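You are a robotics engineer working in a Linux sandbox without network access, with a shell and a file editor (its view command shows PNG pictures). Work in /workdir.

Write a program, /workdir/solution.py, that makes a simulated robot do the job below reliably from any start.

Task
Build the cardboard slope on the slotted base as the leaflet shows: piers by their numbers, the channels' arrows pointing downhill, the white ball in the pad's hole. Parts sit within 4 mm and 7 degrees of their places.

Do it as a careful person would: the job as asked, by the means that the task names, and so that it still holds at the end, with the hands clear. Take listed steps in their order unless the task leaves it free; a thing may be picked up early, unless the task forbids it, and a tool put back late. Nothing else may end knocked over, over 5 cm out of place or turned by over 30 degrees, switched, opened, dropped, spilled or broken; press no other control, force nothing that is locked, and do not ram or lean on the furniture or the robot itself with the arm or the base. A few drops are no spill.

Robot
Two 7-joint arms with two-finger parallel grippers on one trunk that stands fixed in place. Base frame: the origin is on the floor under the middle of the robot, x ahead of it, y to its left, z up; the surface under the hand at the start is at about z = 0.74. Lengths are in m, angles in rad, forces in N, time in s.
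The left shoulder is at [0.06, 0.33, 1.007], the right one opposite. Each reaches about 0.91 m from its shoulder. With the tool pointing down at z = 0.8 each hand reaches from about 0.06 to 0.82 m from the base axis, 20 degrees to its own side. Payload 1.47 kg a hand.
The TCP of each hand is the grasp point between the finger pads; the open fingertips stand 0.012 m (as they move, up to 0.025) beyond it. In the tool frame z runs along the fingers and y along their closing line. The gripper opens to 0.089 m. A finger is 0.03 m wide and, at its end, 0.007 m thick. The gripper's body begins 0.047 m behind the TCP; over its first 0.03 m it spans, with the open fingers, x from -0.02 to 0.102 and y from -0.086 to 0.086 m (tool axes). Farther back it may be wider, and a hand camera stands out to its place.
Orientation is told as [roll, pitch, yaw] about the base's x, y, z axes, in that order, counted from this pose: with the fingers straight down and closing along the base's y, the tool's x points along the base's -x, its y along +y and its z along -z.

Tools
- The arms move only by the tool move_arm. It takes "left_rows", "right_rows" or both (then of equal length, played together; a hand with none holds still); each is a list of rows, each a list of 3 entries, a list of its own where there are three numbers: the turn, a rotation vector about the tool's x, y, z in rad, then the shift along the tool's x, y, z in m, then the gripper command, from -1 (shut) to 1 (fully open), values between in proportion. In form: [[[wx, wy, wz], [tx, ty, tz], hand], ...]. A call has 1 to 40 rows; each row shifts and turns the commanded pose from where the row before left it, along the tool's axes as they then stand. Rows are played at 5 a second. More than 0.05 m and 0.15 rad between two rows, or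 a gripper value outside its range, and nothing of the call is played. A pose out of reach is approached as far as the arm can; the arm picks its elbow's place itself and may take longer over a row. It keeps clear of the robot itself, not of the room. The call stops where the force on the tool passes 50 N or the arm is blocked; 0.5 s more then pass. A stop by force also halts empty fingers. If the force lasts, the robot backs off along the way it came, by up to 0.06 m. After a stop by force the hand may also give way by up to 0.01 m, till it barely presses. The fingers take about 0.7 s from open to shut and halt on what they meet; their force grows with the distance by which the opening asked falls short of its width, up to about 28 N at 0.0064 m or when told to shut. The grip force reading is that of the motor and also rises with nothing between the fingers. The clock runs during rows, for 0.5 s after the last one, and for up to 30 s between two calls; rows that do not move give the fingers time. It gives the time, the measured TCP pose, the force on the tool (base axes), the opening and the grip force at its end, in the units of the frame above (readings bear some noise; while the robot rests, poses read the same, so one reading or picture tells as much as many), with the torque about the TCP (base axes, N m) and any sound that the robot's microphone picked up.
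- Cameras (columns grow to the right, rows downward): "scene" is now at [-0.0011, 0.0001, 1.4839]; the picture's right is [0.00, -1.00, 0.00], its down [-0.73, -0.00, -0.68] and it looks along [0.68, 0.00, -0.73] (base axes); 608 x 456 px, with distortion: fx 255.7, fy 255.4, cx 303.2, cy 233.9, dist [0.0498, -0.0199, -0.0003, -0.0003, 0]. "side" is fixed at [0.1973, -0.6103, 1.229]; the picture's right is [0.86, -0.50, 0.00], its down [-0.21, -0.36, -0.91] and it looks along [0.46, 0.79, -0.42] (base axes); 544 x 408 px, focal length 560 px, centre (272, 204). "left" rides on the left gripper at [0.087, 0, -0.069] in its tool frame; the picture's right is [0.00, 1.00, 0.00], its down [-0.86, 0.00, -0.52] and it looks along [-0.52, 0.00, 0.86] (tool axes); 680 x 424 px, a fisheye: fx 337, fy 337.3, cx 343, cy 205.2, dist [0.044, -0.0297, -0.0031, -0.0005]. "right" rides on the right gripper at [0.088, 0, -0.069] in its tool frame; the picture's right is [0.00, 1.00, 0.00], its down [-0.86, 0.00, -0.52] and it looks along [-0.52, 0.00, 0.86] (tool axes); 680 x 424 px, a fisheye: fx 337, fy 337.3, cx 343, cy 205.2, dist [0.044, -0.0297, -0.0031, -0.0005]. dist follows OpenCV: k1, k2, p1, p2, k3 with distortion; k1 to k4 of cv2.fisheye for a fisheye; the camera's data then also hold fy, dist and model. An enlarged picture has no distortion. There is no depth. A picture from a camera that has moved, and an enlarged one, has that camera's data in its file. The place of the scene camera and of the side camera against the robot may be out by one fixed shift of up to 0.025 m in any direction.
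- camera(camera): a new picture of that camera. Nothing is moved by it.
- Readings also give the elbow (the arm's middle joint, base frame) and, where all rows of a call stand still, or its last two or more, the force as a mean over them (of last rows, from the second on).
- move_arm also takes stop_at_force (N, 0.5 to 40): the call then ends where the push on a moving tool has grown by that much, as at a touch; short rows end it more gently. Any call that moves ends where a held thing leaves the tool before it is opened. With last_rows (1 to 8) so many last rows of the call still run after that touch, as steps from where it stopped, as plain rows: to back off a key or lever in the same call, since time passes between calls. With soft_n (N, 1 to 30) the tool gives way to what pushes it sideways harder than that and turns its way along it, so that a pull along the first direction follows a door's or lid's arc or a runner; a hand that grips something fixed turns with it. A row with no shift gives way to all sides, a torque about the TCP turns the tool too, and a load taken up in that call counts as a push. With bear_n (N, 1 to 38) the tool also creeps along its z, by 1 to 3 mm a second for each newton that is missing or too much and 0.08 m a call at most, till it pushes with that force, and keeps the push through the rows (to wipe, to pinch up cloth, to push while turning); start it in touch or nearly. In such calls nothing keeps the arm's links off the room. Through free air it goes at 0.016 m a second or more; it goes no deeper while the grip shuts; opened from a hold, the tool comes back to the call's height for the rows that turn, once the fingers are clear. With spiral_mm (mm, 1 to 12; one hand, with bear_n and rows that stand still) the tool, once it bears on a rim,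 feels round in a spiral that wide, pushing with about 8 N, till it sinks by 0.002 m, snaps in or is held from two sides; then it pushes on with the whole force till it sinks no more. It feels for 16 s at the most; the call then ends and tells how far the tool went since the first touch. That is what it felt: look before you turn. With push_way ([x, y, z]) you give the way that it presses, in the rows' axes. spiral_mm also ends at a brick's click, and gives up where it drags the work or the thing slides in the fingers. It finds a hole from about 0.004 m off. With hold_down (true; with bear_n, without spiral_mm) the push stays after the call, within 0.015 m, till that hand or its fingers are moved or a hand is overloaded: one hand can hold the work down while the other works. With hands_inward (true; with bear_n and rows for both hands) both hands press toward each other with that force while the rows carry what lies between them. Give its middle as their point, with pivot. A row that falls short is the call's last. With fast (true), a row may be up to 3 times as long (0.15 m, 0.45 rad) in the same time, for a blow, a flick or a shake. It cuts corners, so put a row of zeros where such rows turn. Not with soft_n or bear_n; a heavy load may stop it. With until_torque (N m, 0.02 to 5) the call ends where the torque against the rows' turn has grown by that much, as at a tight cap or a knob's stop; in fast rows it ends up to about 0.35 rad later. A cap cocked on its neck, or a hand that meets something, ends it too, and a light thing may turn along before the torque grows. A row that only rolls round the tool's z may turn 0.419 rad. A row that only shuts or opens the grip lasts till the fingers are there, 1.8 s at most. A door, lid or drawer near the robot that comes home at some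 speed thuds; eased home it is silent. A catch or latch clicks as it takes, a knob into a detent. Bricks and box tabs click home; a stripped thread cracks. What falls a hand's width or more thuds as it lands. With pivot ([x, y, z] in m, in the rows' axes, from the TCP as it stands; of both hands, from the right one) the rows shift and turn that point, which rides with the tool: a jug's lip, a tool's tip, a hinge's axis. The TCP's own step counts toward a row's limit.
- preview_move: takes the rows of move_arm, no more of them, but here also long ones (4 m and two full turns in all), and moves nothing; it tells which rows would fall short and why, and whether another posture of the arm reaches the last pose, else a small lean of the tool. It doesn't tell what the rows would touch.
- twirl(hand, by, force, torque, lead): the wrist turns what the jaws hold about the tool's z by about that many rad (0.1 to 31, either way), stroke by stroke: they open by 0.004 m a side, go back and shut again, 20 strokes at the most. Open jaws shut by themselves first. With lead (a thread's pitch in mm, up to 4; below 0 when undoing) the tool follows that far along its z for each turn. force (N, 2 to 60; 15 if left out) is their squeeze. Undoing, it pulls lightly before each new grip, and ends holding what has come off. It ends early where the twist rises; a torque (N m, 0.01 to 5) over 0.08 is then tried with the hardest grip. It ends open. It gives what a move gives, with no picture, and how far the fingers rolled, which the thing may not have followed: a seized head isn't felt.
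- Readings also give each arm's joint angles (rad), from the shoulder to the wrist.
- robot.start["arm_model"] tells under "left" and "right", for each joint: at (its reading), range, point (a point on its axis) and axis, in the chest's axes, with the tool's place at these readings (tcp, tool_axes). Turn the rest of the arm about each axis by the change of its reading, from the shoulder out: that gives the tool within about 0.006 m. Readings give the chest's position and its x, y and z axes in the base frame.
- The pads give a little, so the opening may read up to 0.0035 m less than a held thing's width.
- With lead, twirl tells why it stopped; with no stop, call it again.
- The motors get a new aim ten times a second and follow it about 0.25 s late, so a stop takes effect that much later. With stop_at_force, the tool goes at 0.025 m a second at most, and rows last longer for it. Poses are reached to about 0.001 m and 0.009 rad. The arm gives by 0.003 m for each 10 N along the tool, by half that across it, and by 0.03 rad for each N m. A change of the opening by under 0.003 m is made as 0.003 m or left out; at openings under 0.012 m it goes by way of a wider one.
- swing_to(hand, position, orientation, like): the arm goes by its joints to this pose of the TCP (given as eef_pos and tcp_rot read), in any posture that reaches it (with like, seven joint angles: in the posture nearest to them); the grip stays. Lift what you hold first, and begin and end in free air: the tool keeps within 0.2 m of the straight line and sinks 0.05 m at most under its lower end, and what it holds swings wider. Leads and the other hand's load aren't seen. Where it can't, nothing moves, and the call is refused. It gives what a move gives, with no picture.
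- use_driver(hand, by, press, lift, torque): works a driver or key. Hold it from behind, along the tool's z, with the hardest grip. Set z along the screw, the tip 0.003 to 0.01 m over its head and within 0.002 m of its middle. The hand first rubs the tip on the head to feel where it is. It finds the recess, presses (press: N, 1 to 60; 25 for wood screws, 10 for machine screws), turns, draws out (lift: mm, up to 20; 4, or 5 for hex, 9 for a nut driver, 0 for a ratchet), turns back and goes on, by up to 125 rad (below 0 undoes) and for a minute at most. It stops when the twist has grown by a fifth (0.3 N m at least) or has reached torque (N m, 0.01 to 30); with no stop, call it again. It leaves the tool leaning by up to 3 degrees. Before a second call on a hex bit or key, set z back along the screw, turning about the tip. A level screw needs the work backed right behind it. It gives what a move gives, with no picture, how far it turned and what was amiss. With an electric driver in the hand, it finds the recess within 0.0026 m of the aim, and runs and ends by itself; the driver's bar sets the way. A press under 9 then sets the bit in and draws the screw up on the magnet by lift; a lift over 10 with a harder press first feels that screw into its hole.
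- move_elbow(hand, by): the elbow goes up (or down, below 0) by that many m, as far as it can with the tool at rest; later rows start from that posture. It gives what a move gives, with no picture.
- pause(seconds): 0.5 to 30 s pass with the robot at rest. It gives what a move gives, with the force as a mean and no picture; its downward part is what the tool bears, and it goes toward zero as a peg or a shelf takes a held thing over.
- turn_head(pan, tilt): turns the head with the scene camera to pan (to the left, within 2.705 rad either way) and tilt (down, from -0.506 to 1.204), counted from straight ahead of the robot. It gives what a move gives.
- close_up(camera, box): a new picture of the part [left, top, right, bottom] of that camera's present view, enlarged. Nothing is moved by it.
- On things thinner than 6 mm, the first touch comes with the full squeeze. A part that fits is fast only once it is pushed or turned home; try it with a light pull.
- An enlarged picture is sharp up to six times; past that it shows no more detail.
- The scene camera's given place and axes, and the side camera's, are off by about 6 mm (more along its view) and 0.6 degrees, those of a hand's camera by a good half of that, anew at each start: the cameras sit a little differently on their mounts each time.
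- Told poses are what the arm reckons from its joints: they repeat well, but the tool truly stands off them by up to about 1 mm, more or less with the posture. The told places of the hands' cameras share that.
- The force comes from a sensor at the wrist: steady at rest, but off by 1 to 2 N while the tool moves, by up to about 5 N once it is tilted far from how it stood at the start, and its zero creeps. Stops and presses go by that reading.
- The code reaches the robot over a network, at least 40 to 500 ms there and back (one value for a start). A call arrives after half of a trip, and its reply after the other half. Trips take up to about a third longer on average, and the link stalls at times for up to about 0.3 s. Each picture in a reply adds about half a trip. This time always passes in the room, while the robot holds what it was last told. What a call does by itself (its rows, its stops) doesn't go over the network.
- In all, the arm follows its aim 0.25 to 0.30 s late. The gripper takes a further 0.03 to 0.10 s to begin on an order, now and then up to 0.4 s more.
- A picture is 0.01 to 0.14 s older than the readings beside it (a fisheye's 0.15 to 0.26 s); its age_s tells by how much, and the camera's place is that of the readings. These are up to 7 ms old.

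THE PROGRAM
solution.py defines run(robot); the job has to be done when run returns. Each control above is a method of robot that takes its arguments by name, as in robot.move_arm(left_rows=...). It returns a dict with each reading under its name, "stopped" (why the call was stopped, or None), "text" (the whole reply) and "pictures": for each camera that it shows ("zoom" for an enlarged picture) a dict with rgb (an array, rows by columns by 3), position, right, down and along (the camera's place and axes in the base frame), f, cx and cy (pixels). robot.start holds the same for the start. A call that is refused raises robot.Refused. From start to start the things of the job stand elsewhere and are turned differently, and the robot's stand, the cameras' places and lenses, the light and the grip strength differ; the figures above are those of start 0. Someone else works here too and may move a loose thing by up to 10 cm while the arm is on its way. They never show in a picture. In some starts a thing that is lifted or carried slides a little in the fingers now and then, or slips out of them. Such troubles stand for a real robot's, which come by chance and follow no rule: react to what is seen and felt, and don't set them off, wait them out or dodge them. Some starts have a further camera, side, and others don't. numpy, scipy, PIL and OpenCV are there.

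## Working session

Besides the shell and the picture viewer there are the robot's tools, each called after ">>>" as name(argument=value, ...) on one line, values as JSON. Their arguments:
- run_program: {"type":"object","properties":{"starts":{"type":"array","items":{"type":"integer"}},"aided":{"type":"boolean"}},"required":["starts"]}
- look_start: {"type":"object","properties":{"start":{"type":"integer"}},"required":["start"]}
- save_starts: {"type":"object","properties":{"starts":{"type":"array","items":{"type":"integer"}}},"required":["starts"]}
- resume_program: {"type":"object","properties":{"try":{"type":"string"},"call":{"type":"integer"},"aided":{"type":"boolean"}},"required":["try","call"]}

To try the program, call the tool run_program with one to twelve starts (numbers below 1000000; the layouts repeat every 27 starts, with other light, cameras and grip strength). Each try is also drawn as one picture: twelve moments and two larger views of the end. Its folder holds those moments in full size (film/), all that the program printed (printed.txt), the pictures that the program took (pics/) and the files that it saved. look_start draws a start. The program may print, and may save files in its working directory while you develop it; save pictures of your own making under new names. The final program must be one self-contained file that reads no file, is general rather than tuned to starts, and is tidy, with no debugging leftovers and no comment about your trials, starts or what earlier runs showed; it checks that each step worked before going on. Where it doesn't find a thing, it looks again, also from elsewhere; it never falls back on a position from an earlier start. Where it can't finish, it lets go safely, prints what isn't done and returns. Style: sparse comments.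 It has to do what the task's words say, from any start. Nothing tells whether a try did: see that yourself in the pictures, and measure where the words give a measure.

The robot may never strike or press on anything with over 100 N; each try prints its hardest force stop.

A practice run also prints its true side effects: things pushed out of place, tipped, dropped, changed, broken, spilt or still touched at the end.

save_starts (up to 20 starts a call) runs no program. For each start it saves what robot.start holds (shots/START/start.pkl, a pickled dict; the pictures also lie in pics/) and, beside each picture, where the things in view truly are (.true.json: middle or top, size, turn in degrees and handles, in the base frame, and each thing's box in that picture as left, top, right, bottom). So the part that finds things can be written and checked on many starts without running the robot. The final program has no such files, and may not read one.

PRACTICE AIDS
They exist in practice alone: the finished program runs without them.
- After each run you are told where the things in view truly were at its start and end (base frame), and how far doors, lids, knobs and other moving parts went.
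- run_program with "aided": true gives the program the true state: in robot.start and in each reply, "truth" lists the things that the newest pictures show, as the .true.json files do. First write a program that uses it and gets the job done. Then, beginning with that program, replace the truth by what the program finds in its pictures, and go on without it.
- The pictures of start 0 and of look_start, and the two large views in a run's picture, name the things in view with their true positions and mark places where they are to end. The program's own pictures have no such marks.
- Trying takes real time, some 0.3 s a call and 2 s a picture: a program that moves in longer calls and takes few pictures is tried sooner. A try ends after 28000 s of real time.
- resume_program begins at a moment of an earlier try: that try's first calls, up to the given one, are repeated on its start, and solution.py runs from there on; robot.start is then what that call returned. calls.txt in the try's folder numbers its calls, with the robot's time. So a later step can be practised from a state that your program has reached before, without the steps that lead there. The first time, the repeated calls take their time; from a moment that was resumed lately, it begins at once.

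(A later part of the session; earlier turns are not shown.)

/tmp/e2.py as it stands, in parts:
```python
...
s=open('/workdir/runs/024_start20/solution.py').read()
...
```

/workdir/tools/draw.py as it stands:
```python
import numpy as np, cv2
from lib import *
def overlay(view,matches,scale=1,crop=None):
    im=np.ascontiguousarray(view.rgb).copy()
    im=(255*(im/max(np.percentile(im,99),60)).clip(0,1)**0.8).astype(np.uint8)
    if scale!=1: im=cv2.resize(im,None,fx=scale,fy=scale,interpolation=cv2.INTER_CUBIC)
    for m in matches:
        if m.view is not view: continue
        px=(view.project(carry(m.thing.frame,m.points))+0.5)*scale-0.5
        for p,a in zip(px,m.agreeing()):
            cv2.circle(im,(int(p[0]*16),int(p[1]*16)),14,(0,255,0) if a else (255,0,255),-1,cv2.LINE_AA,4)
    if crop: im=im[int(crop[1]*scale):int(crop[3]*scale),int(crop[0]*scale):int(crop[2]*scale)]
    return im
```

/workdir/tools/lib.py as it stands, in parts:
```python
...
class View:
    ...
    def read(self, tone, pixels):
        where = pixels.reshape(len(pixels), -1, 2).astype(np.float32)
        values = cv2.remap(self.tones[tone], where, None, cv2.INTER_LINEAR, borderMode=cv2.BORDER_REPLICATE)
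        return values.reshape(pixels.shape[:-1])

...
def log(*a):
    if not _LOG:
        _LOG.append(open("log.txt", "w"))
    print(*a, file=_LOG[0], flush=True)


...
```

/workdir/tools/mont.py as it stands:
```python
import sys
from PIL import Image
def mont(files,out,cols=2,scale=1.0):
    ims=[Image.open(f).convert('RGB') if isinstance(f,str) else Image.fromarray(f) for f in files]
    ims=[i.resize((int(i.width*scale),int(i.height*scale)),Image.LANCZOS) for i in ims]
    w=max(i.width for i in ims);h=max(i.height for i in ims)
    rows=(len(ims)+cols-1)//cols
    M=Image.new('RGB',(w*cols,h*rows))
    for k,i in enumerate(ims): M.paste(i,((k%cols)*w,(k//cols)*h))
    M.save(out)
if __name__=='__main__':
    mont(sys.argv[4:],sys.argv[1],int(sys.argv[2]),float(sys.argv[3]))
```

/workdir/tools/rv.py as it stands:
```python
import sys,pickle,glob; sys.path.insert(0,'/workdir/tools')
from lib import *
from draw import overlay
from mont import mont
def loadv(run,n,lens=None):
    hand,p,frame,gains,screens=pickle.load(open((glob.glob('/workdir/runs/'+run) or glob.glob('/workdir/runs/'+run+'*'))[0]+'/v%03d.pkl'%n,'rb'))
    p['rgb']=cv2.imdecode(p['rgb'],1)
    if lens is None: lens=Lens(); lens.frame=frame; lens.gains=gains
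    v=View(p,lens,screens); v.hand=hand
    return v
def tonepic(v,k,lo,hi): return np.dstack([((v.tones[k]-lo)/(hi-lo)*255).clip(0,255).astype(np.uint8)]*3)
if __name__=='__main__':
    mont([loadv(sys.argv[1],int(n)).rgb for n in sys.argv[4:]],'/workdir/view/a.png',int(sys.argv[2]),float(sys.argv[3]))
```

```bash
cd /workdir && python tools/brief.py 033 | cut -c1-230 | head -90; cat tools/f.sh; cat tools/brief.py
```

```text
033_start27: P1:L P2:L P3:L P4:L pad:R~ B:L lo:R up:L18 ball:R #232 392s
033_start28: P1:L~ P2:L~ P3:L~ P4:L pad:R~ B:L~ lo:R up:L ball:R #254 490s
033_start29: P1:L P2:L~ P3:L~ P4:L pad:R~ B:L~ lo:R up:R~ ball:R #254 421s
033_start30: P1:L P2:L P3:L P4:L pad:R~ B:L~ lo:R up:R ball:R #235 437s
033_start31: P1:L~ P2:L~ P3:L P4:L~ pad:R B:L lo:R up:R ball:R #240 393s
033_start32: P1:L~ P2:L P3:L P4:L pad:R~ B:L~ lo:R up:R ball:R #241 472s
033_start33: P1:L~ P2:L P3:L P4:L pad:R~ B:L lo:R up:R ball:R #236 386s
033_start34: P1:L [#41 slip] {f019 0.98 e1 t90 z761} {f022 0.94 e1 t90 z761} P1:R21 P2:L P3:L~ P4:L pad:R [#168 poor pad 0.22] [#170 poor pad 0.38] B:L~ lo:R up:R ball:R #273 477s
033_start35: P1:L P2:L P3:L~ P4:L~ pad:R~ B:L lo:R~ [#202 NOTE tilt 61 2 608 91 776] [#205 NOTE tilt 45 4 609 -21 769] up:R ball:R #247 489s
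033_start36: P1:L P2:L P3:L~ P4:L pad:R~ B:L lo:R up:L~ [#219 NOTE tilt 104 3 559 302 798] [#219 NOTE tilt 88 3 559 192 790] [#222 NOTE tilt 104 0 559 300 798] [#222 NOTE tilt 88 0 559 190 790] [#222 didn't stay in its place] {f08
033_start37: P1:L P2:L P3:L P4:L [#106 NOTE tilt 45 2 560 -71 797]~ [#121 NOTE tilt 45 0 559 -70 769] pad:R~ B:L~ lo:R up:R ball:R #243 459s
033_start38: P1:L~ P2:L P3:L~ P4:L pad:R~ B:L~ lo:R up:R ball:R #243 480s
f () 
{ 
    awk -v a="$2" -v b="$3" '{ if (match($0,/^    #[0-9]+/)) n=substr($1,2)+0; if (n>=a && n<=b) print }' runs/$1/log.txt | grep -v " view " | sed 's/  */ /g' | cut -c1-${4:-170}
}
import sys,glob,re
def nm(n): return {'pier':'P'+n[-1],'pad':'pad','back':'B','lowe':'lo','uppe':'up','ball':'ball'}[n[:4].strip()]
for d in sorted(glob.glob('/workdir/runs/'+sys.argv[1]+'*'),key=lambda d:(d.split('_')[0],int(d.split('start')[-1]))):
    print(d.split('/')[-1],end=':')
    try: L=open(d+'/log.txt').read().splitlines()
    except Exception: print('no log'); continue
    t='';v=''
    for l in L:
        m=re.match(r'    #(\d+) (\d+)s',l)
        if m: t='#'+m.group(1); T=m.group(2)
        m=re.match(r'    #(\d+) view (\d+)',l)
        if m: v=m.group(2)
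        if l.startswith('=='):
            m=re.match(r'== (.*) (left|right) cost ([\d.]+)',l); to=l.split(' to ')[1][0]; c=float(m.group(3))
            print(' %s:%s%s%s'%(nm(m.group(1)),m.group(2)[0].upper(),'%.0f'%c if c>12 else '','' if to=='b' else '>'+to),end='')
        elif 'SPIRAL' in l: print('~',end='')
        elif l.startswith('NOTE test drop'): print('\n   DROP'+l.split()[-2],end='')
        elif l.startswith('NOTE unwind'): pass
        elif l.startswith('  fallen'):
            m=re.match(r'  fallen (.*?) ([\d.]+) \[[^\]]*\] \[[^\]]*\](?: vs truth \[([^\]]*)\] (.*))?',l)
            tr=eval(m.group(4)) if m.group(4) else None
            e=max(abs(float(x)) for x in m.group(3).split()) if tr else -1
            print(' {f%03d %s e%.0f%s}'%(int(v)-2,m.group(2),e,' t%d z%d'%(tr['tilt'],tr['centre'][2]*1000) if tr and e<15 else ''),end='')
        elif l.startswith(('SETBACK','STUCK','NOTE')):
            x=re.sub(r'the (pier \d|pad|backstop|lower channel|upper channel|ball) ?','',l); x=re.sub(r'^(SETBACK|STUCK) (pier \d|pad|backstop|lower channel|upper channel|ball) ',lambda m:'STUCK ' if m.group(1)=='STUCK' else '',x)
            x=re.sub(r'the (left|right) arm was stopped.*the force on.*','touch',x).replace('slipped from the fingers','slip').replace("isn't where it was",'gone').replace('NOTE poor fit in hand','poor').replace('the fingers missed','missed').replace('; the commanded pose is now the measured one','')
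            print(' [%s %s]'%(t,re.sub(' +',' ',x).strip()[:90]),end='')
        elif 'TEXT' in l and 'short' in l: print(' [%s short]'%t,end='')
        elif 'inspect' in l and len(sys.argv)>2:
            m=re.search(r'part ([\d.]+) \[([^\]]*)\] \[([^\]]*)\]',l); w=[abs(float(x)) for x in m.group(2).split()]; a=[abs(float(x)) for x in m.group(3).split()]
            if float(m.group(1))<0.55 or max(w)>3.2 or max(a)>3.2: print(' <%s>'%re.sub(' +',' ',m.group(0)[5:]),end='')
    print('',t,T+'s')
    p=open(d+'/printed.txt').read().strip()
    if 'Traceback' in p: print('   PRINTED',p[-600:])
```

```bash
cd /workdir && source tools/f.sh; f 033_start36 200 262 190
```

```text
 inspect lower channel base 0.94 [ 0.7 -0.7 0.6] [0. 0. 0.] part 0.97 [-0.9 0.8 -0.7] [ 0.7 -0.4 -0. ] dev [-0.9 0.6 -0.7] [ 0.7 -0.4 -0. ] vs truth [ 0.8 0.4 -0.2]
== upper channel left cost 7.8 grip [-25. 0. 31.1] [180. 24. 180.] open 42 to base [559.9 244.7 827. ] [ 0. 8.3 -90.3]
 #201 332s r [559.6 80.9 892.9] y-90.1 l[8.5 0.5] w39.5/0 F[ 0.1 0.1 -0.2] e-0.23 J[ 0.4 0.6 0.3 1.4 -0. 1. -0.9] 
 #202 338s r [ 549.9 -398.9 1048.6] y89.7 l[15. 0.1] w88.7/0 F[ 0.1 0.5 -0.4] e-0.35 J[-0. 0.1 -0.3 1.7 0.3 1.4 1.2] 
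 #203 339s l [ 437.4 341.6 1047.4] y-89.8 l[-15.1 -0.3] w88.7/0 F[-0.3 -0.2 -0.6] e0.35 J[ 0.1 -0.3 -0.3 2.2 0.2 1.3 1.4] 
 #204 343s l [718.8 4.3 882.5] y-83.6 l[-23.8 -2.6] w42.0/0 F[-0.3 0.1 -0.4] e0.24 J[ 0.4 0.9 -0. 1. 0.5 1.1 1.8] 
 confirm upper channel 1.0 [-0.5 -0.8 1.7] [-0. 0.3 0.1] vs truth [ 0.8 -0.4 2.2]
 #206 347s l [718.7 4.5 793.9] y-83.5 l[-23.4 -2.4] w42.0/0 F[-0.2 -0.3 -0.7] e0.23 J[ 0.4 1. -0. 1.1 0.5 0.9 1.8] {'stop_at_force': 6} 
 confirm upper channel 0.95 [-0.9 -0.6 -0.5] [ 0.2 -0.1 0. ] vs truth [0.1 0.5 1.7]
 #208 348s l [718.2 6.7 795.1] y-83.5 l[-23.4 -2.4] w42.0/0 F[-0.3 -0.3 -0.8] e0.23 J[ 0.4 1. -0. 1.1 0.5 0.9 1.8] 
 #209 350s l [718.2 6.3 772.7] y-83.5 l[-23.4 -2.4] w42.0/0 F[-0.4 -0.2 -0.6] e0.23 J[ 0.4 1.1 -0. 1.1 0.5 0.9 1.8] {'stop_at_force': 5} 
 at grip [-0.1 0.1 -0.4] [0.5 0.3 0.1] 
 #210 352s l [718.2 6.3 772.7] y-83.5 l[-23.4 -2.4] w30.0/17 F[-0.3 -0.2 -0.7] e0.23 J[ 0.4 1.1 -0. 1.1 0.5 0.9 1.8] 
 #211 354s l [718.7 6.9 790.7] y-83.5 l[-23.3 -2.5] w30.0/16 F[-0.4 0. -0.7] e0.23 J[ 0.4 1. -0. 1.1 0.5 0.9 1.8] 
 #212 358s l [560.8 265.1 887.5] y-90.7 l[-15.4 0.5] w30.0/17 F[-0.3 -0.3 -0.7] e0.32 J[ 0.2 0.2 -0.2 2. 0.4 0.9 1.4] 
 inspect upper channel base 1.00 [-0.5 -0.2 -1. ] [ 0. 0. -0.1] part 0.60 [-4.3 -0.5 1.9] [ 0.4 -0.8 0.1] dev [-7.9 2.1 29. ] [ 0.2 -0.8 -0.5] vs truth [-0.1 4.6 7.7]
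 #214 360s l [559. 261. 871.2] y-90.6 l[-14.4 0.6] w30.0/17 F[-0.2 -0.1 -0.2] e0.32 J[ 0.2 0.2 -0.2 2.1 0.4 0.9 1.4] {'stop_at_force': 5} 
 inspect upper channel base 1.00 [-0.7 0.8 0.7] [ 0. 0. -0.] part 0.69 [-0.3 0.4 -0.6] [-0.1 1.1 -0.1] dev [-1.6 -0.2 10.9] [-0. 1.3 -0.7] vs truth [-0.6 5.1 6.5]
 #216 361s l [559.1 261.8 872.1] y-89.6 l[-15.9 0. ] w30.0/17 F[-0.1 -0.2 -0.6] e0.32 J[ 0.2 0.2 -0.2 2.1 0.4 0.9 1.3] 
 ready [-1.9 0.4 12.2] [ 0.1 -0.2 0.4]
 #217 364s l [559.9 261.9 866.7] y-89.7 l[-16.3 0. ] w30.0/16 F[-0.3 -0.1 0.1] e0.32 J[ 0.2 0.2 -0.1 2.1 0.4 0.9 1.3] {'stop_at_force': 4} stopped in row 10 (left hand): the force on the too
 down [-1.1 1.2 7. ] [ 0.2 -0.6 0.3]
 #218 365s l [559.7 262.1 868.5] y-89.7 l[-15.8 0.1] w30.0/17 F[-0.3 -0.1 -0.3] e0.32 J[ 0.2 0.2 -0.2 2.1 0.4 0.9 1.3] 
 #219 382s l [559.2 263.9 866.8] y-91.5 l[-16. 0.2] w30.0/17 F[ 0.6 -0.4 6.1] e0.32 J[ 0.2 0.2 -0.1 2.1 0.4 0.9 1.3] {'bear_n': 7, 'spiral_mm': 3, 'push_way': [0.27479328566064326, 0.0046800
 TEXT the left tool went since the first touch: [-0.001, 0.0022, -0.0001]
 SPIRAL [-3.2 0. 6.7] [ 0.7 -0.3 -1.4]
NOTE tilt 104 3 559 302 798
NOTE tilt 88 3 559 192 790
 inspect upper channel base 1.00 [-0.9 0.5 0.6] [ 0. 0. -0.1] part 0.98 [ 4.1 -0.2 -3.5] [-0.9 3.1 0. ] dev [1.6 0. 3.3] [-0.2 2.8 -1.3] vs truth [-0.6 1.3 1.5]
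 #221 384s l [559. 264.1 866.9] y-91.6 l[-16. 0.3] w39.5/0 F[-0.2 -0.1 -0.5] e0.32 J[ 0.2 0.2 -0.1 2.1 0.4 0.9 1.3] 
 #222 386s l [557.1 263.6 896.8] y-90.6 l[-15.9 0.6] w39.5/0 F[-0.3 -0.2 -0.7] e0.32 J[ 0.2 0.2 -0.2 2. 0.4 1. 1.4] 
NOTE tilt 104 0 559 300 798
NOTE tilt 88 0 559 190 790
 inspect upper channel base 0.82 [ 0.4 0.4 -0.1] [ 0. 0. -0.1] part 0.60 [ 2.7 2. -0.8] [10.4 -1.8 -1. ] dev [ 2.4 0.3 -0.9] [10.4 -1.8 -1. ] vs truth [-0.4 2.9 -3.6]
SETBACK upper channel the upper channel didn't stay in its place
FIND upper channel [559. 241. 834.]
 #224 387s l [557.1 263.5 896.6] y-90.6 l[-15.9 0.6] w39.5/0 F[-0.3 -0.3 -0.6] e0.32 J[ 0.2 0.2 -0.2 2. 0.4 1. 1.4] 
 #225 389s r [ 550.3 -229.5 1048.6] y89.8 l[14.9 0.2] w88.7/0 F[ 0.3 0.6 -0.1] e-0.32 J[ 0.2 0. -0.1 1.8 0.3 1.3 1.6] 
 #226 398s l [ 440. 150.3 1079.7] y-5.0 l[-0. -5.1] w88.7/0 F[-0.5 -0.2 -0.5] e0.34 J[ 0.5 -0.3 -0. 2. -0.1 1.3 -2.7] 
 #228 400s r [ 550.4 -138.4 1049.2] y89.8 l[14.9 0.1] w88.7/0 F[0.5 0.1 0.2] e-0.31 J[ 0.3 0.1 -0. 1.7 0.3 1.3 1.8] 
 #229 402s l [504.3 215.2 969.2] y25.4 l[0.1 0.3] w88.7/0 F[-0.1 -0.3 -0.7] e0.32 J[ 0.4 -0. -0.1 2.1 -0. 1.1 -2.4] 
 #231 404s l [559. 181.3 969.6] y90.1 l[0.1 0.2] w88.7/0 F[-0.2 -0.3 -0.6] e0.29 J[ 0.4 0.2 -0.1 1.8 0. 1.2 -1.3] 
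 #233 410s l [558.2 301.8 969.6] y-89.6 l[-0.1 -0.1] w88.7/0 F[-0.2 -0.1 -0.7] e0.32 J[ 0.4 0.1 -0.4 1.9 0. 1.1 1.6] 
 fallen upper channel 0.94 [557.9 239.9 828.9] [ 0.3 11. -91.1] vs truth [-1.2 0.1 0.3] {'centre': [0.559, 0.238, 0.838], 'yaw': -91.0, 'tilt': 11, 'foot_top_z': [0.812, 0.863]}
 #235 419s l [ 438.9 340.2 1049.8] y-89.8 l[-14.9 -0.2] w88.7/0 F[-0.4 0.1 0. ] e0.38 J[ 0.4 -0.4 -0.5 2.1 0.1 1.3 1.5] 
 #236 420s r [ 549.9 -250.3 1048.8] y89.9 l[15.1 0.1] w88.7/0 F[0.5 0.6 0.2] e-0.33 J[ 0.1 0. -0.1 1.8 0.3 1.3 1.5] 
 review pad 0.90 [-0.6 0.6 0.2] [ 0.1 -0.5 -0.6] top 0.9 vs truth [-0.8 -0.1 0.2]
 review lower channel 0.94 [-0.4 0.2 -0. ] [ 1.6 -0.2 -0.1] top 0.5 vs truth [-1. -0.1 -0.1]
 review pier 1 0.96 [-0.5 -0. 0.3] [-0. -0.6 -1. ] top 1.2 vs truth [-1.5 0. 0.3]
 review pier 2 0.98 [1.3 0.2 0.3] [-0. -1.8 1.6] top 0.4 vs truth [-1.7 0.5 0.4]
 review pier 3 0.93 [ 0.9 0.1 -1.3] [ 0.1 -0.7 1. ] top 1.4 vs truth [-0.9 0.7 -0.9]
 review pier 4 0.94 [ 0.8 0.4 -0.3] [-0.5 -1.1 -0.9] top 0.7 vs truth [-1.4 0.2 -0.7]
 review backstop 0.95 [ 0.1 0.2 -0. ] [ 0. 0.7 -0.4] top 0.5 vs truth [-1.4 -0.7 -0. ]
== upper channel left cost 0.1 grip [ 0. 0. 29.7] [180. 0. 180.] open 42 to base [557.7 244.8 826.4] [ 0. 8.3 -90. ]
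 #241 424s r [ 550.7 -141.5 1048.3] y89.8 l[14.9 0.1] w88.7/0 F[0.1 0.2 0.4] e-0.31 J[0.3 0.1 0. 1.7 0.3 1.3 1.8] 
 #242 424s l [ 439.2 340.2 1049.6] y-89.8 l[-14.8 -0.1] w88.7/0 F[-0.2 -0.3 -0.3] e0.38 J[ 0.4 -0.4 -0.5 2.1 0.1 1.3 1.5] 
 #243 427s l [558.4 234.7 883. ] y-91.0 l[10.9 -0.7] w42.0/0 F[ 0. 0.3 -0.2] e0.28 J[ 0.5 0.3 -0.3 2. -0.1 0.9 1.9] 
 confirm upper channel 0.92 [-1.4 1.9 0.5] [ 0.3 -0.3 0.2] vs truth [0.7 1.3 1. ]
 #245 428s l [559.1 236.5 898.4] y-91.0 l[10.9 -0.7] w42.0/0 F[ 0. -0.3 -0.4] e0.28 J[ 0.5 0.2 -0.3 2. -0.1 1. 1.9] {'stop_at_force': 6} 
 confirm upper channel 0.95 [ 1.9 -1.1 -0.7] [ 0. -0.1 -0.1] vs truth [-0.5 -0.3 -0. ]
 #247 429s l [557.5 233.4 897. ] y-91.0 l[11. -0.6] w42.0/0 F[-0.2 -0.5 -0.5] e0.28 J[ 0.5 0.2 -0.3 2. -0.1 1. 1.9] 
 #248 433s l [557.9 233.3 858.7] y-91.0 l[10.9 -0.7] w42.0/0 F[-0.1 -0.4 -0.8] e0.27 J[ 0.5 0.3 -0.3 2. -0.1 0.9 1.9] {'stop_at_force': 5} 
 at grip [-0.5 -0.3 -1. ] [ 0.2 0.2 -0.2] 
 #249 434s l [557.7 233.3 858.2] y-91.0 l[11. -0.6] w30.0/16 F[-0.2 -0.2 -0.4] e0.27 J[ 0.5 0.3 -0.3 2. -0.1 0.9 1.9] 
 #250 436s l [558.2 233.4 876.3] y-91.0 l[10.9 -0.6] w30.0/16 F[-0.4 -0.3 -0.8] e0.28 J[ 0.5 0.3 -0.3 2. -0.1 0.9 1.9] 
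 #251 437s l [556.9 241.2 883.3] y-89.8 l[8.8 0. ] w30.0/16 F[ 0.1 -0.5 -0.3] e0.29 J[ 0.5 0.2 -0.3 2. -0.1 0.9 1.9] 
 inspect upper channel base 1.00 [ 1.1 0.5 -0.3] [ 0. 0. -0.] part 0.99 [-0.3 -0.4 1.3] [ 0.5 0.3 -0.1] dev [-6.6 -1.9 27.6] [0.5 0.6 0. ] vs truth [-0.6 -0.1 1.8]
 #253 439s l [558.1 239.4 869.6] y-89.8 l[8.2 0.3] w30.0/17 F[ 0.2 -0.1 -0.4] e0.28 J[ 0.5 0.3 -0.3 2. -0.1 0.9 1.8] {'stop_at_force': 5} 
 inspect upper channel base 1.00 [0.5 0.7 0.2] [ 0. 0. -0.] part 0.97 [-0.2 0.4 0.1] [ 0.1 -0.2 -0.1] dev [-2.2 -0.6 14. ] [ 0.3 -0.2 0. ] vs truth [-0.1 0.1 1.2]
 ready [-2.2 -0.6 14. ] [ 0.3 -0.2 0. ]
 #255 444s l [558.6 239.6 856.6] y-89.8 l[8.1 0.3] w30.0/16 F[-0.3 -0.1 0.1] e0.28 J[ 0.5 0.3 -0.3 2. -0.1 0.9 1.8] {'stop_at_force': 4} stopped in row 17 (left hand): the force on the tool 
 down [-0.5 -0.1 1.1] [ 0.3 -0.3 0. ]
 #256 445s l [558.7 240.6 856.4] y-89.8 l[8.1 0.3] w39.3/0 F[-0.2 0. -0.5] e0.28 J[ 0.5 0.3 -0.3 2. -0.1 0.9 1.8] 
 #257 447s l [558.6 240.2 891.3] y-89.8 l[8.1 0.3] w39.3/0 F[-0.3 -0.3 -0.5] e0.29 J[ 0.5 0.2 -0.3 2. -0.1 1. 1.8] 
 inspect upper channel base 0.98 [ 0.7 0.8 -0.1] [0. 0. 0.] part 0.94 [-0.5 0.1 0.6] [ 0.8 -0.3 -0. ] dev [-0.5 -0.1 0.6] [ 0.8 -0.3 -0. ] vs truth [-0.6 0.2 0.4]
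== ball right cost 6.1 grip [-2.1 2.5 20.2] [180. 22. 130.] open 33 to base [558.7 -19.2 780.8] [ 17.2 13.9 -37.8]
 #259 449s l [558.4 240.2 893.2] y-89.8 l[8.1 0.3] w39.3/0 F[-0.2 -0.5 -0.3] e0.29 J[ 0.5 0.2 -0.3 2. -0.1 1. 1.8] 
 #260 451s l [ 527.7 340.5 1050. ] y-89.7 l[-14.9 -0.3] w88.7/0 F[ 0. -0.1 -0.1] e0.34 J[ 0.3 -0. -0.4 1.8 0.3 1.4 1.4] 
 #261 452s r [ 550.2 -141.1 1048.9] y89.9 l[15. 0.2] w88.7/0 F[0.7 0.5 0.1] e-0.31 J[0.3 0.1 0. 1.7 0.3 1.3 1.8] 
 #262 459s r [ 761.1 -224.2 882.2] y-50.0 l[-16.8 -13.7] w32.5/0 F[-0.4 0.4 -0.4] e-0.29 J[ 0.1 0.8 0.2 1.2 -0.6 1.1 -1.8] 
```

```bash
cd /workdir && source tools/f.sh; f 033_start34 155 180 190; echo; f 033_start35 190 212 190
```

```text
 inspect pier 4 base 0.93 [-0.5 -0.6 0.2] [0. 0. 0.1] part 0.81 [ 0.1 -0.1 1. ] [0.1 0.2 0.5] dev [ 0.1 -0.2 1. ] [0.1 0.2 0.5] vs truth [-0.6 1. 0.7]
== pad right cost 0.6 grip [ 0. 0. 29.6] [180. 0. -90.] open 62 to base [ 558.7 -116.8 758.2] [0. 0. 0.2]
 #156 289s l [558.1 -69.2 892.5] y-180.0 l[ 0.1 -0.2] w16.0/0 F[-0.1 -0.1 -0.1] e0.21 J[ 0.5 0.7 0.2 1.4 -0.1 1.2 0.8] 
 #157 293s l [ 549.3 262.9 1050.4] y-90.0 l[-14.6 0. ] w88.8/0 F[-0.3 0.3 0.1] e0.33 J[ 0.1 0. -0.1 1.8 0.3 1.3 1.5] 
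 #158 294s r [ 549.9 -448.7 1051.7] y90.3 l[14.7 0.2] w88.8/0 F[0.2 0.5 0.5] e-0.35 J[ 0. 0.2 -0.4 1.6 0.3 1.5 1.1] 
 #159 297s r [ 567.5 -234. 881.4] y112.4 l[-0.4 0.1] w62.1/0 F[-0.1 -0.2 0.5] e-0.30 J[ 0.3 0.3 -0.1 2. 0. 0.9 1.3] 
 confirm pad 1.0 [-0.8 1.7 0.5] [-0.2 -0.1 0. ] vs truth [0.1 0.8 0.5]
 #161 302s r [ 565.8 -233.2 784.8] y112.4 l[-0.2 0.1] w62.1/0 F[ 0. -0.4 0.2] e-0.28 J[ 0.3 0.4 -0.1 2.1 0.1 0.7 1.3] {'stop_at_force': 6} 
 confirm pad 1.0 [-0.6 -0.4 0.2] [-0.2 -0.1 -0. ] vs truth [-0.3 0.3 0.7]
 #163 303s r [ 567.5 -233.2 785.2] y112.4 l[-0.2 0.1] w62.1/0 F[ 0.1 -0.5 0.2] e-0.28 J[ 0.3 0.4 -0.1 2.1 0.1 0.7 1.3] 
 #164 304s r [ 566.1 -233.2 784.8] y112.4 l[-0.2 0.1] w62.1/0 F[ 0. -0.5 0.1] e-0.29 J[ 0.3 0.4 -0.1 2.1 0.1 0.7 1.3] 
 #165 305s r [ 566.3 -233.4 770.3] y112.4 l[-0.2 0.1] w62.1/0 F[-0.1 -0.4 0.2] e-0.28 J[ 0.3 0.5 -0.1 2.1 0.1 0.6 1.3] {'stop_at_force': 5} 
 at grip [0.6 0.6 0. ] [-0.4 -0.3 -0.1] 
 #166 306s r [ 566.2 -233.2 770.4] y112.4 l[-0.8 0.1] w49.6/11 F[-0.2 -0.4 0.4] e-0.28 J[ 0.3 0.5 -0.1 2.1 0.1 0.6 1.3] 
 #167 308s r [ 566.2 -233.3 788.4] y112.4 l[-0.8 0.1] w49.6/12 F[-0.2 -0.7 -0.2] e-0.28 J[ 0.3 0.4 -0.1 2.1 0.1 0.7 1.3] 
 #168 311s r [ 557.4 -117.8 808.1] y90.4 l[0.1 0.2] w49.6/11 F[-0.2 -0.4 0.2] e-0.25 J[ 0.5 0.4 -0.1 1.9 0.1 0.8 1.9] 
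NOTE poor fit in hand pad 0.22
 inspect pad base 0.97 [ 0.1 -0.5 1.2] [ 0. 0. -0.] part 0.37 [ 3.9 -2.3 1.6] [ 11.8 -12. -10.1] dev [ 0.1 -2.6 20.6] [ 11.7 -11.8 -10. ] vs truth [ 2.5 -2. 7.8]
 #170 313s r [ 558.6 -114.9 799.6] y96.6 l[-8.2 7. ] w49.6/11 F[-0.2 -0.7 -0.5] e-0.23 J[ 0.5 0.6 -0.1 1.7 -0. 1. 1.9] {'stop_at_force': 5} stopped in row 4 (right hand): the force on the to
NOTE poor fit in hand pad 0.38
 inspect pad base 1.00 [-0.6 -0.6 1.1] [ 0. 0. -0.1] part 0.93 [-5.5 -0.6 -7.3] [-11.9 11. 11. ] dev [-3.9 -1. 4.9] [-8.1 6.4 7.3] vs truth [ 0.2 1.2 -0. ]
 #172 315s r [ 559.8 -118.8 803.7] y89.5 l[0.6 0.9] w49.6/11 F[-0.1 -0.5 -0.1] e-0.25 J[ 0.5 0.5 -0.1 1.9 0.1 0.8 1.9] 
 #173 316s r [ 560. -117.7 803.5] y89.5 l[0.6 0.9] w49.6/12 F[-0.1 -0.4 0. ] e-0.25 J[ 0.5 0.5 -0.1 1.9 0.1 0.8 1.9] 
 ready [0.5 0.4 8.3] [ 0.1 -0.2 0.1]
 #174 319s r [ 560.3 -117.3 793.8] y89.5 l[0.5 0.8] w49.6/11 F[ 0.6 -0.4 1.9] e-0.25 J[ 0.5 0.5 -0.1 1.9 0.1 0.7 1.9] {'stop_at_force': 4} 
 down [ 0.9 0.8 -1.4] [ 0. -0.3 0.1]
 #175 320s r [ 559.4 -117.6 792.6] y89.5 l[0.5 1.2] w60.0/0 F[-0.1 -0.5 0. ] e-0.25 J[ 0.5 0.5 -0.1 1.9 0.1 0.8 1.9] 
 #176 322s r [ 560. -117.7 827.9] y89.5 l[0.5 1.2] w60.0/0 F[-0.1 -0.4 0. ] e-0.26 J[ 0.5 0.4 -0.1 1.9 0.1 0.8 1.9] 
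 inspect pad base 0.90 [-1. -0.4 -0.1] [ 0. 0. -0.] part 0.99 [-0.1 -0.2 -0.3] [-0.2 -0.2 -0.5] dev [-0.1 -0.2 -0.3] [-0.2 -0.2 -0.5] vs truth [ 0.4 0.5 -0.4]
== backstop left cost 2.4 grip [ 0. -2.2 60.6] [-180. -10. 90.] open 20 to base [ 559.7 -154.6 745.9] [ 0. 0. -89.7]
 #178 324s r [ 560.3 -116.9 888.6] y89.5 l[0.5 1.2] w60.0/0 F[-0.1 -0.2 -0.1] e-0.27 J[ 0.5 0.3 -0.1 1.8 0.1 1. 1.9] 
 #179 327s r [ 549.1 -534.9 1051.4] y89.9 l[14.5 0.1] w88.8/0 F[0.2 0.3 0.7] e-0.37 J[-0.1 0.3 -0.4 1.4 0.3 1.6 1. ] 
 #180 328s l [ 549.2 262.9 1050.6] y-89.9 l[-14.7 -0.1] w88.8/0 F[-0.4 0.3 -0.2] e0.33 J[ 0.1 0. -0.1 1.8 0.3 1.3 1.5] 

 #190 364s r [ 669.8 -143.6 792.6] y-90.5 l[ 0.1 -0.1] w41.6/0 F[-0.3 -0.1 0.2] e-0.28 J[ 0.2 0.8 0.2 1.4 -0.2 0.9 -1.2] 
 #191 367s r [ 670.4 -143.6 770.7] y-90.5 l[ 0.1 -0.1] w41.6/0 F[-0.3 -0.2 0.2] e-0.28 J[ 0.2 0.8 0.2 1.4 -0.2 0.9 -1.2] {'stop_at_force': 5} 
 at grip [0.7 0.3 0. ] [ 0.3 -0.2 -0.1] 
 #192 369s r [ 670.3 -143.5 770.9] y-90.5 l[ 0.1 -0.1] w30.1/19 F[-0.2 -0.2 0.2] e-0.28 J[ 0.2 0.8 0.2 1.4 -0.2 0.9 -1.2] 
 #193 371s r [ 669.8 -143.2 788.6] y-90.5 l[ 0.1 -0.1] w30.1/20 F[-0.3 -0.2 0. ] e-0.28 J[ 0.2 0.8 0.2 1.4 -0.2 0.9 -1.2] 
 #194 374s r [608.5 19.7 836.5] y-89.8 l[ 7.9 -0.5] w30.1/19 F[-0.2 -0.3 0.5] e-0.24 J[ 0.3 0.7 0.3 1.5 -0.1 0.9 -1. ] 
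 inspect lower channel base 1.00 [-0.2 0.5 0. ] [ 0. 0. -0.] part 0.99 [ 1.5 0.1 -1.4] [ 0.4 -0.2 0.3] dev [-4.7 -0.5 23.7] [ 0.9 -0.3 0.5] vs truth [ 0.6 -0.6 1. ]
 #196 377s r [609.9 19.4 825.2] y-90.3 l[8.2 0.2] w30.1/20 F[-0.5 -0.1 0.2] e-0.24 J[ 0.3 0.7 0.3 1.5 -0.1 0.9 -1. ] {'stop_at_force': 5} 
 inspect lower channel base 1.00 [-0.1 0.2 0.4] [ 0. 0. -0.1] part 0.99 [-0.6 0.6 0.3] [ 0.2 0.2 -0. ] dev [-3.5 1.6 12.5] [0.4 0.2 0. ] vs truth [ 0.5 -0.3 0.2]
 #198 379s r [608.1 16.9 824.9] y-90.3 l[8.4 0.2] w30.1/19 F[-0.3 -0.2 0.2] e-0.24 J[ 0.3 0.7 0.3 1.5 -0.1 0.9 -1. ] 
 #199 380s r [608.1 18.1 824.6] y-90.3 l[8.3 0.2] w30.1/19 F[-0.3 -0.3 0.3] e-0.24 J[ 0.3 0.7 0.3 1.5 -0.1 0.9 -1. ] 
 ready [-2.2 -0.2 12.2] [0.4 0.3 0. ]
 #200 383s r [608.1 18.2 818.4] y-90.3 l[8.3 0.2] w30.1/19 F[-0.4 0. 1.1] e-0.24 J[ 0.3 0.7 0.3 1.5 -0.1 0.9 -1. ] {'stop_at_force': 4} stopped in row 13 (right hand): the force on the tool 
 down [-1.4 -0.2 6. ] [0.4 0.3 0. ]
 #201 384s r [607.8 18.1 819.3] y-90.3 l[8.3 0.3] w30.1/19 F[-0.4 -0.1 0.4] e-0.24 J[ 0.3 0.7 0.3 1.5 -0.1 0.9 -1. ] 
 #202 402s r [608.3 19.9 811.2] y-89.7 l[ 5.8 -0.3] w30.1/19 F[ 0.7 -1.3 7.1] e-0.23 J[ 0.4 0.8 0.2 1.4 -0.1 0.9 -1. ] {'bear_n': 7, 'spiral_mm': 3, 'push_way': [-0.1434515848759364, 0.00712
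 TEXT the right tool went since the first touch: [-0.0003, 0.0003, -0.0068]
 SPIRAL [-1.1 0.1 -1.9] [ 0.8 -2.2 0.6]
NOTE tilt 61 2 608 91 776
 inspect lower channel base 0.88 [-0.9 0.2 1.4] [ 0. 0. -0.1] part 0.98 [-0.2 -0.1 2. ] [-0.2 2.2 -0.1] dev [-0.1 -0.1 -0.8] [ 0.7 -0. 0.4] vs truth [ 0.8 -0.9 0.4]
 #204 405s r [608.2 19.8 811.2] y-89.5 l[ 5.8 -0.2] w40.3/0 F[-0.2 -0.2 0.3] e-0.23 J[ 0.4 0.8 0.2 1.4 -0.1 0.9 -1. ] 
 #205 407s r [605.2 20. 840.3] y-89.5 l[5.8 0.2] w40.3/0 F[-0.2 -0.4 -0.1] e-0.24 J[ 0.4 0.7 0.2 1.4 -0.1 1. -1. ] 
NOTE tilt 45 4 609 -21 769
 inspect lower channel base 1.00 [0.6 0.6 0. ] [ 0. 0. -0.2] part 0.98 [ 1.3 -0.3 0.3] [ 0.6 -0. 0.7] dev [ 1.3 -0.4 0.3] [ 0.6 -0. 0.7] vs truth [ 0.8 -1. -0. ]
== upper channel right cost 6.6 grip [25. -0. 31.1] [180. 24. -0.] open 42 to base [609.4 194.7 826.4] [ -0. 8.3 -90.1]
 #207 409s r [605. 20.1 892.8] y-89.5 l[5.8 0.2] w40.3/0 F[-0.4 -0.1 0. ] e-0.24 J[ 0.4 0.7 0.3 1.4 -0.1 1.1 -1. ] 
 #208 416s r [738.5 -63.4 895.7] y76.3 l[23.2 -5.6] w40.3/0 F[-0.4 -0.2 0.3] e-0.24 J[ 0.4 0.9 -0.2 1.1 0.6 1.1 1.8] 
 confirm upper channel 0.99 [ 2.2 -0.9 0.8] [ 0.1 -0.2 -0.2] vs truth [-0.2 -1.3 1.3]
 #210 421s r [735.9 -65.6 796.6] y76.0 l[23.1 -5.6] w40.3/0 F[-0.3 -0.3 0.2] e-0.24 J[ 0.4 1. -0.2 1.2 0.6 0.9 1.7] {'stop_at_force': 6} 
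 confirm upper channel 0.98 [ 0.3 -0.3 -0.1] [ 0.2 0.2 -0.1] vs truth [-0.6 -1.5 1.3]
 #212 423s r [735.9 -65.7 794. ] y76.0 l[23. -5.7] w40.3/0 F[-0.3 -0.1 0.4] e-0.24 J[ 0.4 1. -0.2 1.2 0.6 0.9 1.7] 
```

```bash
cd /workdir && cat tools/st.py tools/tf.py | head -90; cat > tools/ih.py <<'EOF'
import sys,glob,re,collections
import numpy as np
rows=[]
for r in sys.argv[1:]:
  for d in sorted(glob.glob('/workdir/runs/'+r+'*')):
    L=open(d+'/log.txt').read().splitlines(); held=False; k=0
    for l in L:
        m=re.match(r'    #(\d+) view (\d+)',l)
        if m: v=int(m.group(2))
        if l.startswith('  at grip'): held=True;k=0
        if l.startswith('  down'): held=False
        m=re.match(r'  inspect (.*) base ([\d.]+) .* part ([\d.]+) \[([^\]]*)\] \[([^\]]*)\] dev .* vs truth \[([^\]]*)\]',l)
        if m and held:
            k+=1
            f=lambda s:np.array([float(x) for x in s.split()])
            rows.append((d.split('/')[-1],v,m.group(1),k,float(m.group(3)),f(m.group(4)),f(m.group(5)),f(m.group(6))))
by=collections.defaultdict(list)
for r in rows: by[r[2][:4] if 'channel' not in r[2] else 'chan'].append(r)
for k,v in by.items():
    print(k,len(v),'fit pct',np.percentile([r[4] for r in v],[1,5,10,25,50]).round(2),'err pct',np.percentile([np.abs(r[7]).max() for r in v],[50,90,99]).round(1))
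for r in rows:
    if r[4]<0.6 or np.abs(r[7]).max()>3.2 or np.abs(r[5]).max()>3.2 or np.abs(r[6]).max()>3.2: print(*r)
EOF
python tools/ih.py 024 033 026
```

```text
from rv import *
import lib; lib.log=lambda *a:None
def shape_of(n):
    return {'base':BASE,'holder':HOLDER,'pad':PAD,'ball':BALL}.get(n) or CARDS.get(n) or (LEAFLET if n.startswith('leaf') else CHANNEL)
def state(run,n):
    d=(glob.glob('/workdir/runs/'+run) or glob.glob('/workdir/runs/'+run+'*'))[0]
    tag,nums,th=pickle.load(open(d+'/s%03d.pkl'%n,'rb'))
    W={a:Thing(a,shape_of(a),f) for a,f,c in th}
    for a,f,c in th:
        if c in W: W[a].own, W[a].carrier = inverse(W[c].frame) @ f, W[c]
    return [loadv(run+'/',k) if False else loadv(run,k) for k in nums],W
def show(run,n,names=None,size=450):
    vs,W=state(run,n); T=[t for t in W.values() if names is None or t.name in names]
    m=fit(vs,T,{T[0]:play(0,0)},list(W.values()),(1.5,))
    return [overlay(v,m,size/v.size[0]) for v in vs]
if __name__=='__main__':
    ims=[]
    for a in sys.argv[2:]:
        r,n=a.split(':'); ims+=show(r,int(n))
    mont(ims,'/workdir/view/a.png',int(sys.argv[1]),1.0)
from st import *
import time
def fallen(path):
    d,n=path.split('/')[-2],int(path[-7:-4])
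    name,point,truth,frames=pickle.load(open(path,'rb'))
    vs,W=state(d,n)
    for v,f in zip(vs,frames): v.frame=f
    part=W.pop(name); part=part.at(part.frame)
    for t in W.values(): t.known=True
    return vs,part,list(W.values()),point,truth,W
def tr(truth,part):
    w={'pi':'pier','ba':'backstop','lo':'channel','up':'channel','pa':'pad'}[part.name[:2]]
    r=[t for t in truth or [] if w in t['name'] and 'holder' not in t['name'] and 'centre' in t and (part.name not in CARDS or abs(max(t['size'])*1000-max(HEIGHTS[part.name],52))<.5)]
    return min(r,key=lambda t:np.linalg.norm(part.middle-t['centre'])) if r else None
if __name__=='__main__':
    ims=[]
    for p in sys.argv[2:]:
        vs,part,others,point,truth,W=fallen(p)
        t0=time.time()
        G=[W['base'].frame@seat(part.name)]+([W['holder'].frame@x for x in HOLDER_SLOTS] if part.name in CARDS and 'holder' in W else [])
        search_fallen(vs,part,others,point,G); F=search_fallen.ranks
        t=tr(truth,F[0]); tilt=lambda f:int(round(np.arccos(np.clip(f.frame[2,2],-1,1))/DEG))
        alt=[f for f in F if not f.is_at(F[0],4,10)][:1]
        print(p.split('runs/')[-1][:-4].replace('start','s'),part.name[:2]+part.name[-1],'%.1fs'%(time.time()-t0),'%.2f'%F[0].fit,'e%.0f'%np.abs((F[0].middle-t['centre'])*1000).max() if t else '-','t%d/%s'%(tilt(F[0]),t and t['tilt']),'far%.0f'%(np.linalg.norm(point[:2]-t['centre'][:2])*1000) if t else '',*['alt %.2f r%.2f t%d'%(f.fit,f.rank/F[0].rank,tilt(f)) for f in alt])
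        if sys.argv[1]!='-':
            m=fit(vs,[F[0]],{F[0]:play(0,0)},others,(1.5,))
            ims+=[overlay(v,m,420/v.size[0]) for v in vs]
            if sys.argv[1]=='e': ims+=[cv2.resize(np.dstack([np.uint8(127+127*stray_cardboard(v,others))]*3),ims[-3+0].shape[1::-1]) for v in vs]
    if ims: mont(ims,'/workdir/view/a.png',3,1.0)
pier 200 fit pct [0.83 0.86 0.89 0.91 0.94] err pct [1.1 2.2 2.9]
pad 50 fit pct [0.61 0.87 0.88 0.89 0.92] err pct [1.1 2.4 5.3]
back 50 fit pct [0.76 0.81 0.86 0.89 0.92] err pct [1.7 2.9 3.9]
chan 102 fit pct [0.69 0.88 0.92 0.94 0.96] err pct [1.2 2.1 6.5]
ball 50 fit pct [0.7  0.77 0.85 0.9  0.95] err pct [1.2 2.2 3.8]
024_start18 73 upper channel 2 0.98 [ 0.1  0.1 -0. ] [0.  0.1 0. ] [ 1.5 -3.8  0.4]
024_start23 57 backstop 1 0.89 [ 2.1  1.4 -0.9] [ 0.3 -0.2 -4. ] [-1.4  2.2 -0.6]
024_start24 45 pier 4 1 0.96 [-1.  -0.3  3.3] [0.3 0.2 0.1] [ 0.1 -1.   1.9]
033_start29 27 pier 2 1 0.96 [ 0.4 -1.8 -4.7] [-1.5  0.   0.1] [-1.6 -0.3 -0.6]
033_start31 84 ball 2 0.88 [ 0.1  0.5 -2. ] [-0. -0. -0.] [-0.8  4.5 -3.3]
033_start32 61 backstop 2 0.76 [-0.5 -0.9  2.9] [ 0.1  0.9 -0.8] [ 0.7 -0.6  3.3]
033_start34 61 pad 1 0.37 [ 3.9 -2.3  1.6] [ 11.8 -12.  -10.1] [ 2.5 -2.   7.8]
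033_start34 62 pad 2 0.93 [-5.5 -0.6 -7.3] [-11.9  11.   11. ] [ 0.2  1.2 -0. ]
033_start36 75 upper channel 1 0.6 [-4.3 -0.5  1.9] [ 0.4 -0.8  0.1] [-0.1  4.6  7.7]
033_start36 76 upper channel 2 0.69 [-0.3  0.4 -0.6] [-0.1  1.1 -0.1] [-0.6  5.1  6.5]
033_start37 59 backstop 1 0.91 [1.  2.4 0. ] [ 0.3  0.1 -3.6] [-1.6  0.7  0.6]
033_start38 61 backstop 1 0.9 [0.4 1.6 3.4] [ 0.4  0.  -2.6] [-1.1 -0.   4.4]
```

```bash
cd /workdir/tools && cat rv.py | head -40; python st.py 4 033_start36:75 033_start36:76 033_start34:61 033_start38:61 033_start32:61 2>&1 | tail -3
```

```text
import sys,pickle,glob; sys.path.insert(0,'/workdir/tools')
from lib import *
from draw import overlay
from mont import mont
def loadv(run,n,lens=None):
    hand,p,frame,gains,screens=pickle.load(open((glob.glob('/workdir/runs/'+run) or glob.glob('/workdir/runs/'+run+'*'))[0]+'/v%03d.pkl'%n,'rb'))
    p['rgb']=cv2.imdecode(p['rgb'],1)
    if lens is None: lens=Lens(); lens.frame=frame; lens.gains=gains
    v=View(p,lens,screens); v.hand=hand
    return v
def tonepic(v,k,lo,hi): return np.dstack([((v.tones[k]-lo)/(hi-lo)*255).clip(0,255).astype(np.uint8)]*3)
if __name__=='__main__':
    mont([loadv(sys.argv[1],int(n)).rgb for n in sys.argv[4:]],'/workdir/view/a.png',int(sys.argv[2]),float(sys.argv[3]))
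    tag,nums,th=pickle.load(open(d+'/s%03d.pkl'%n,'rb'))
                            ~~~~^^^^^^^^^^^^^^^^^^^^^^^
FileNotFoundError: [Errno 2] No such file or directory: '/workdir/runs/033_start38/s061.pkl'
```

View /workdir/view/a.png

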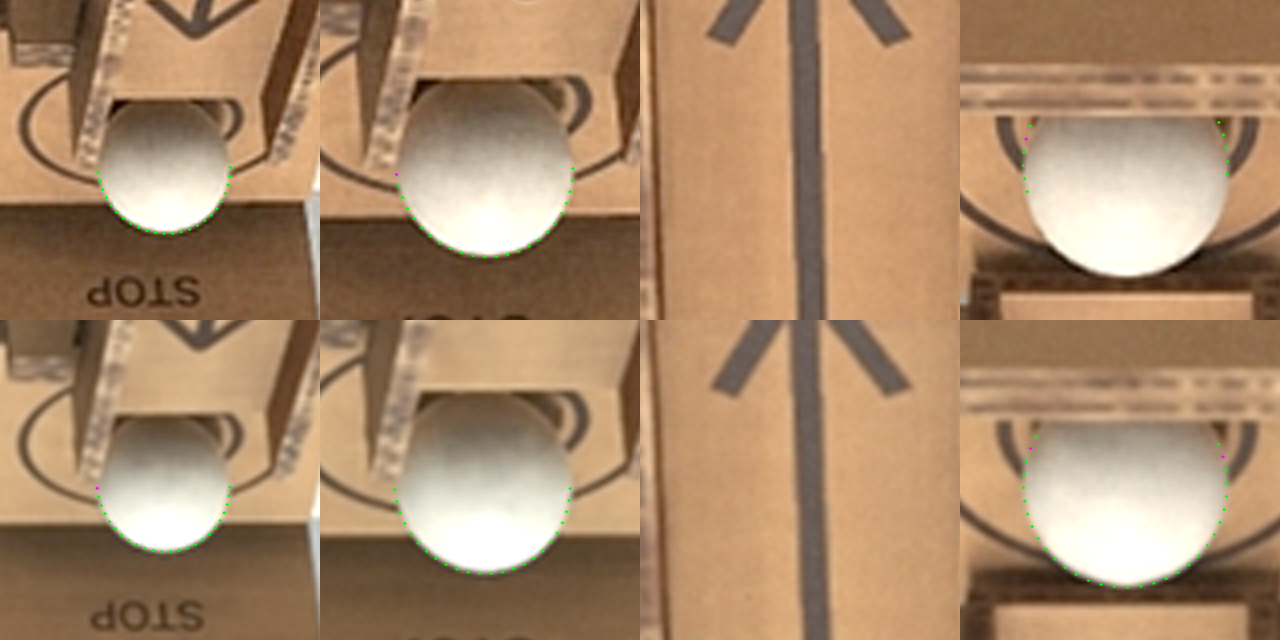

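```bash
cd /workdir/tools && python st.py 4 033_start36:75 033_start36:76 033_start34:61 033_start34:62 033_start38:60 033_start32:60 2>&1 | tail -3
```

```text
(no output)
```

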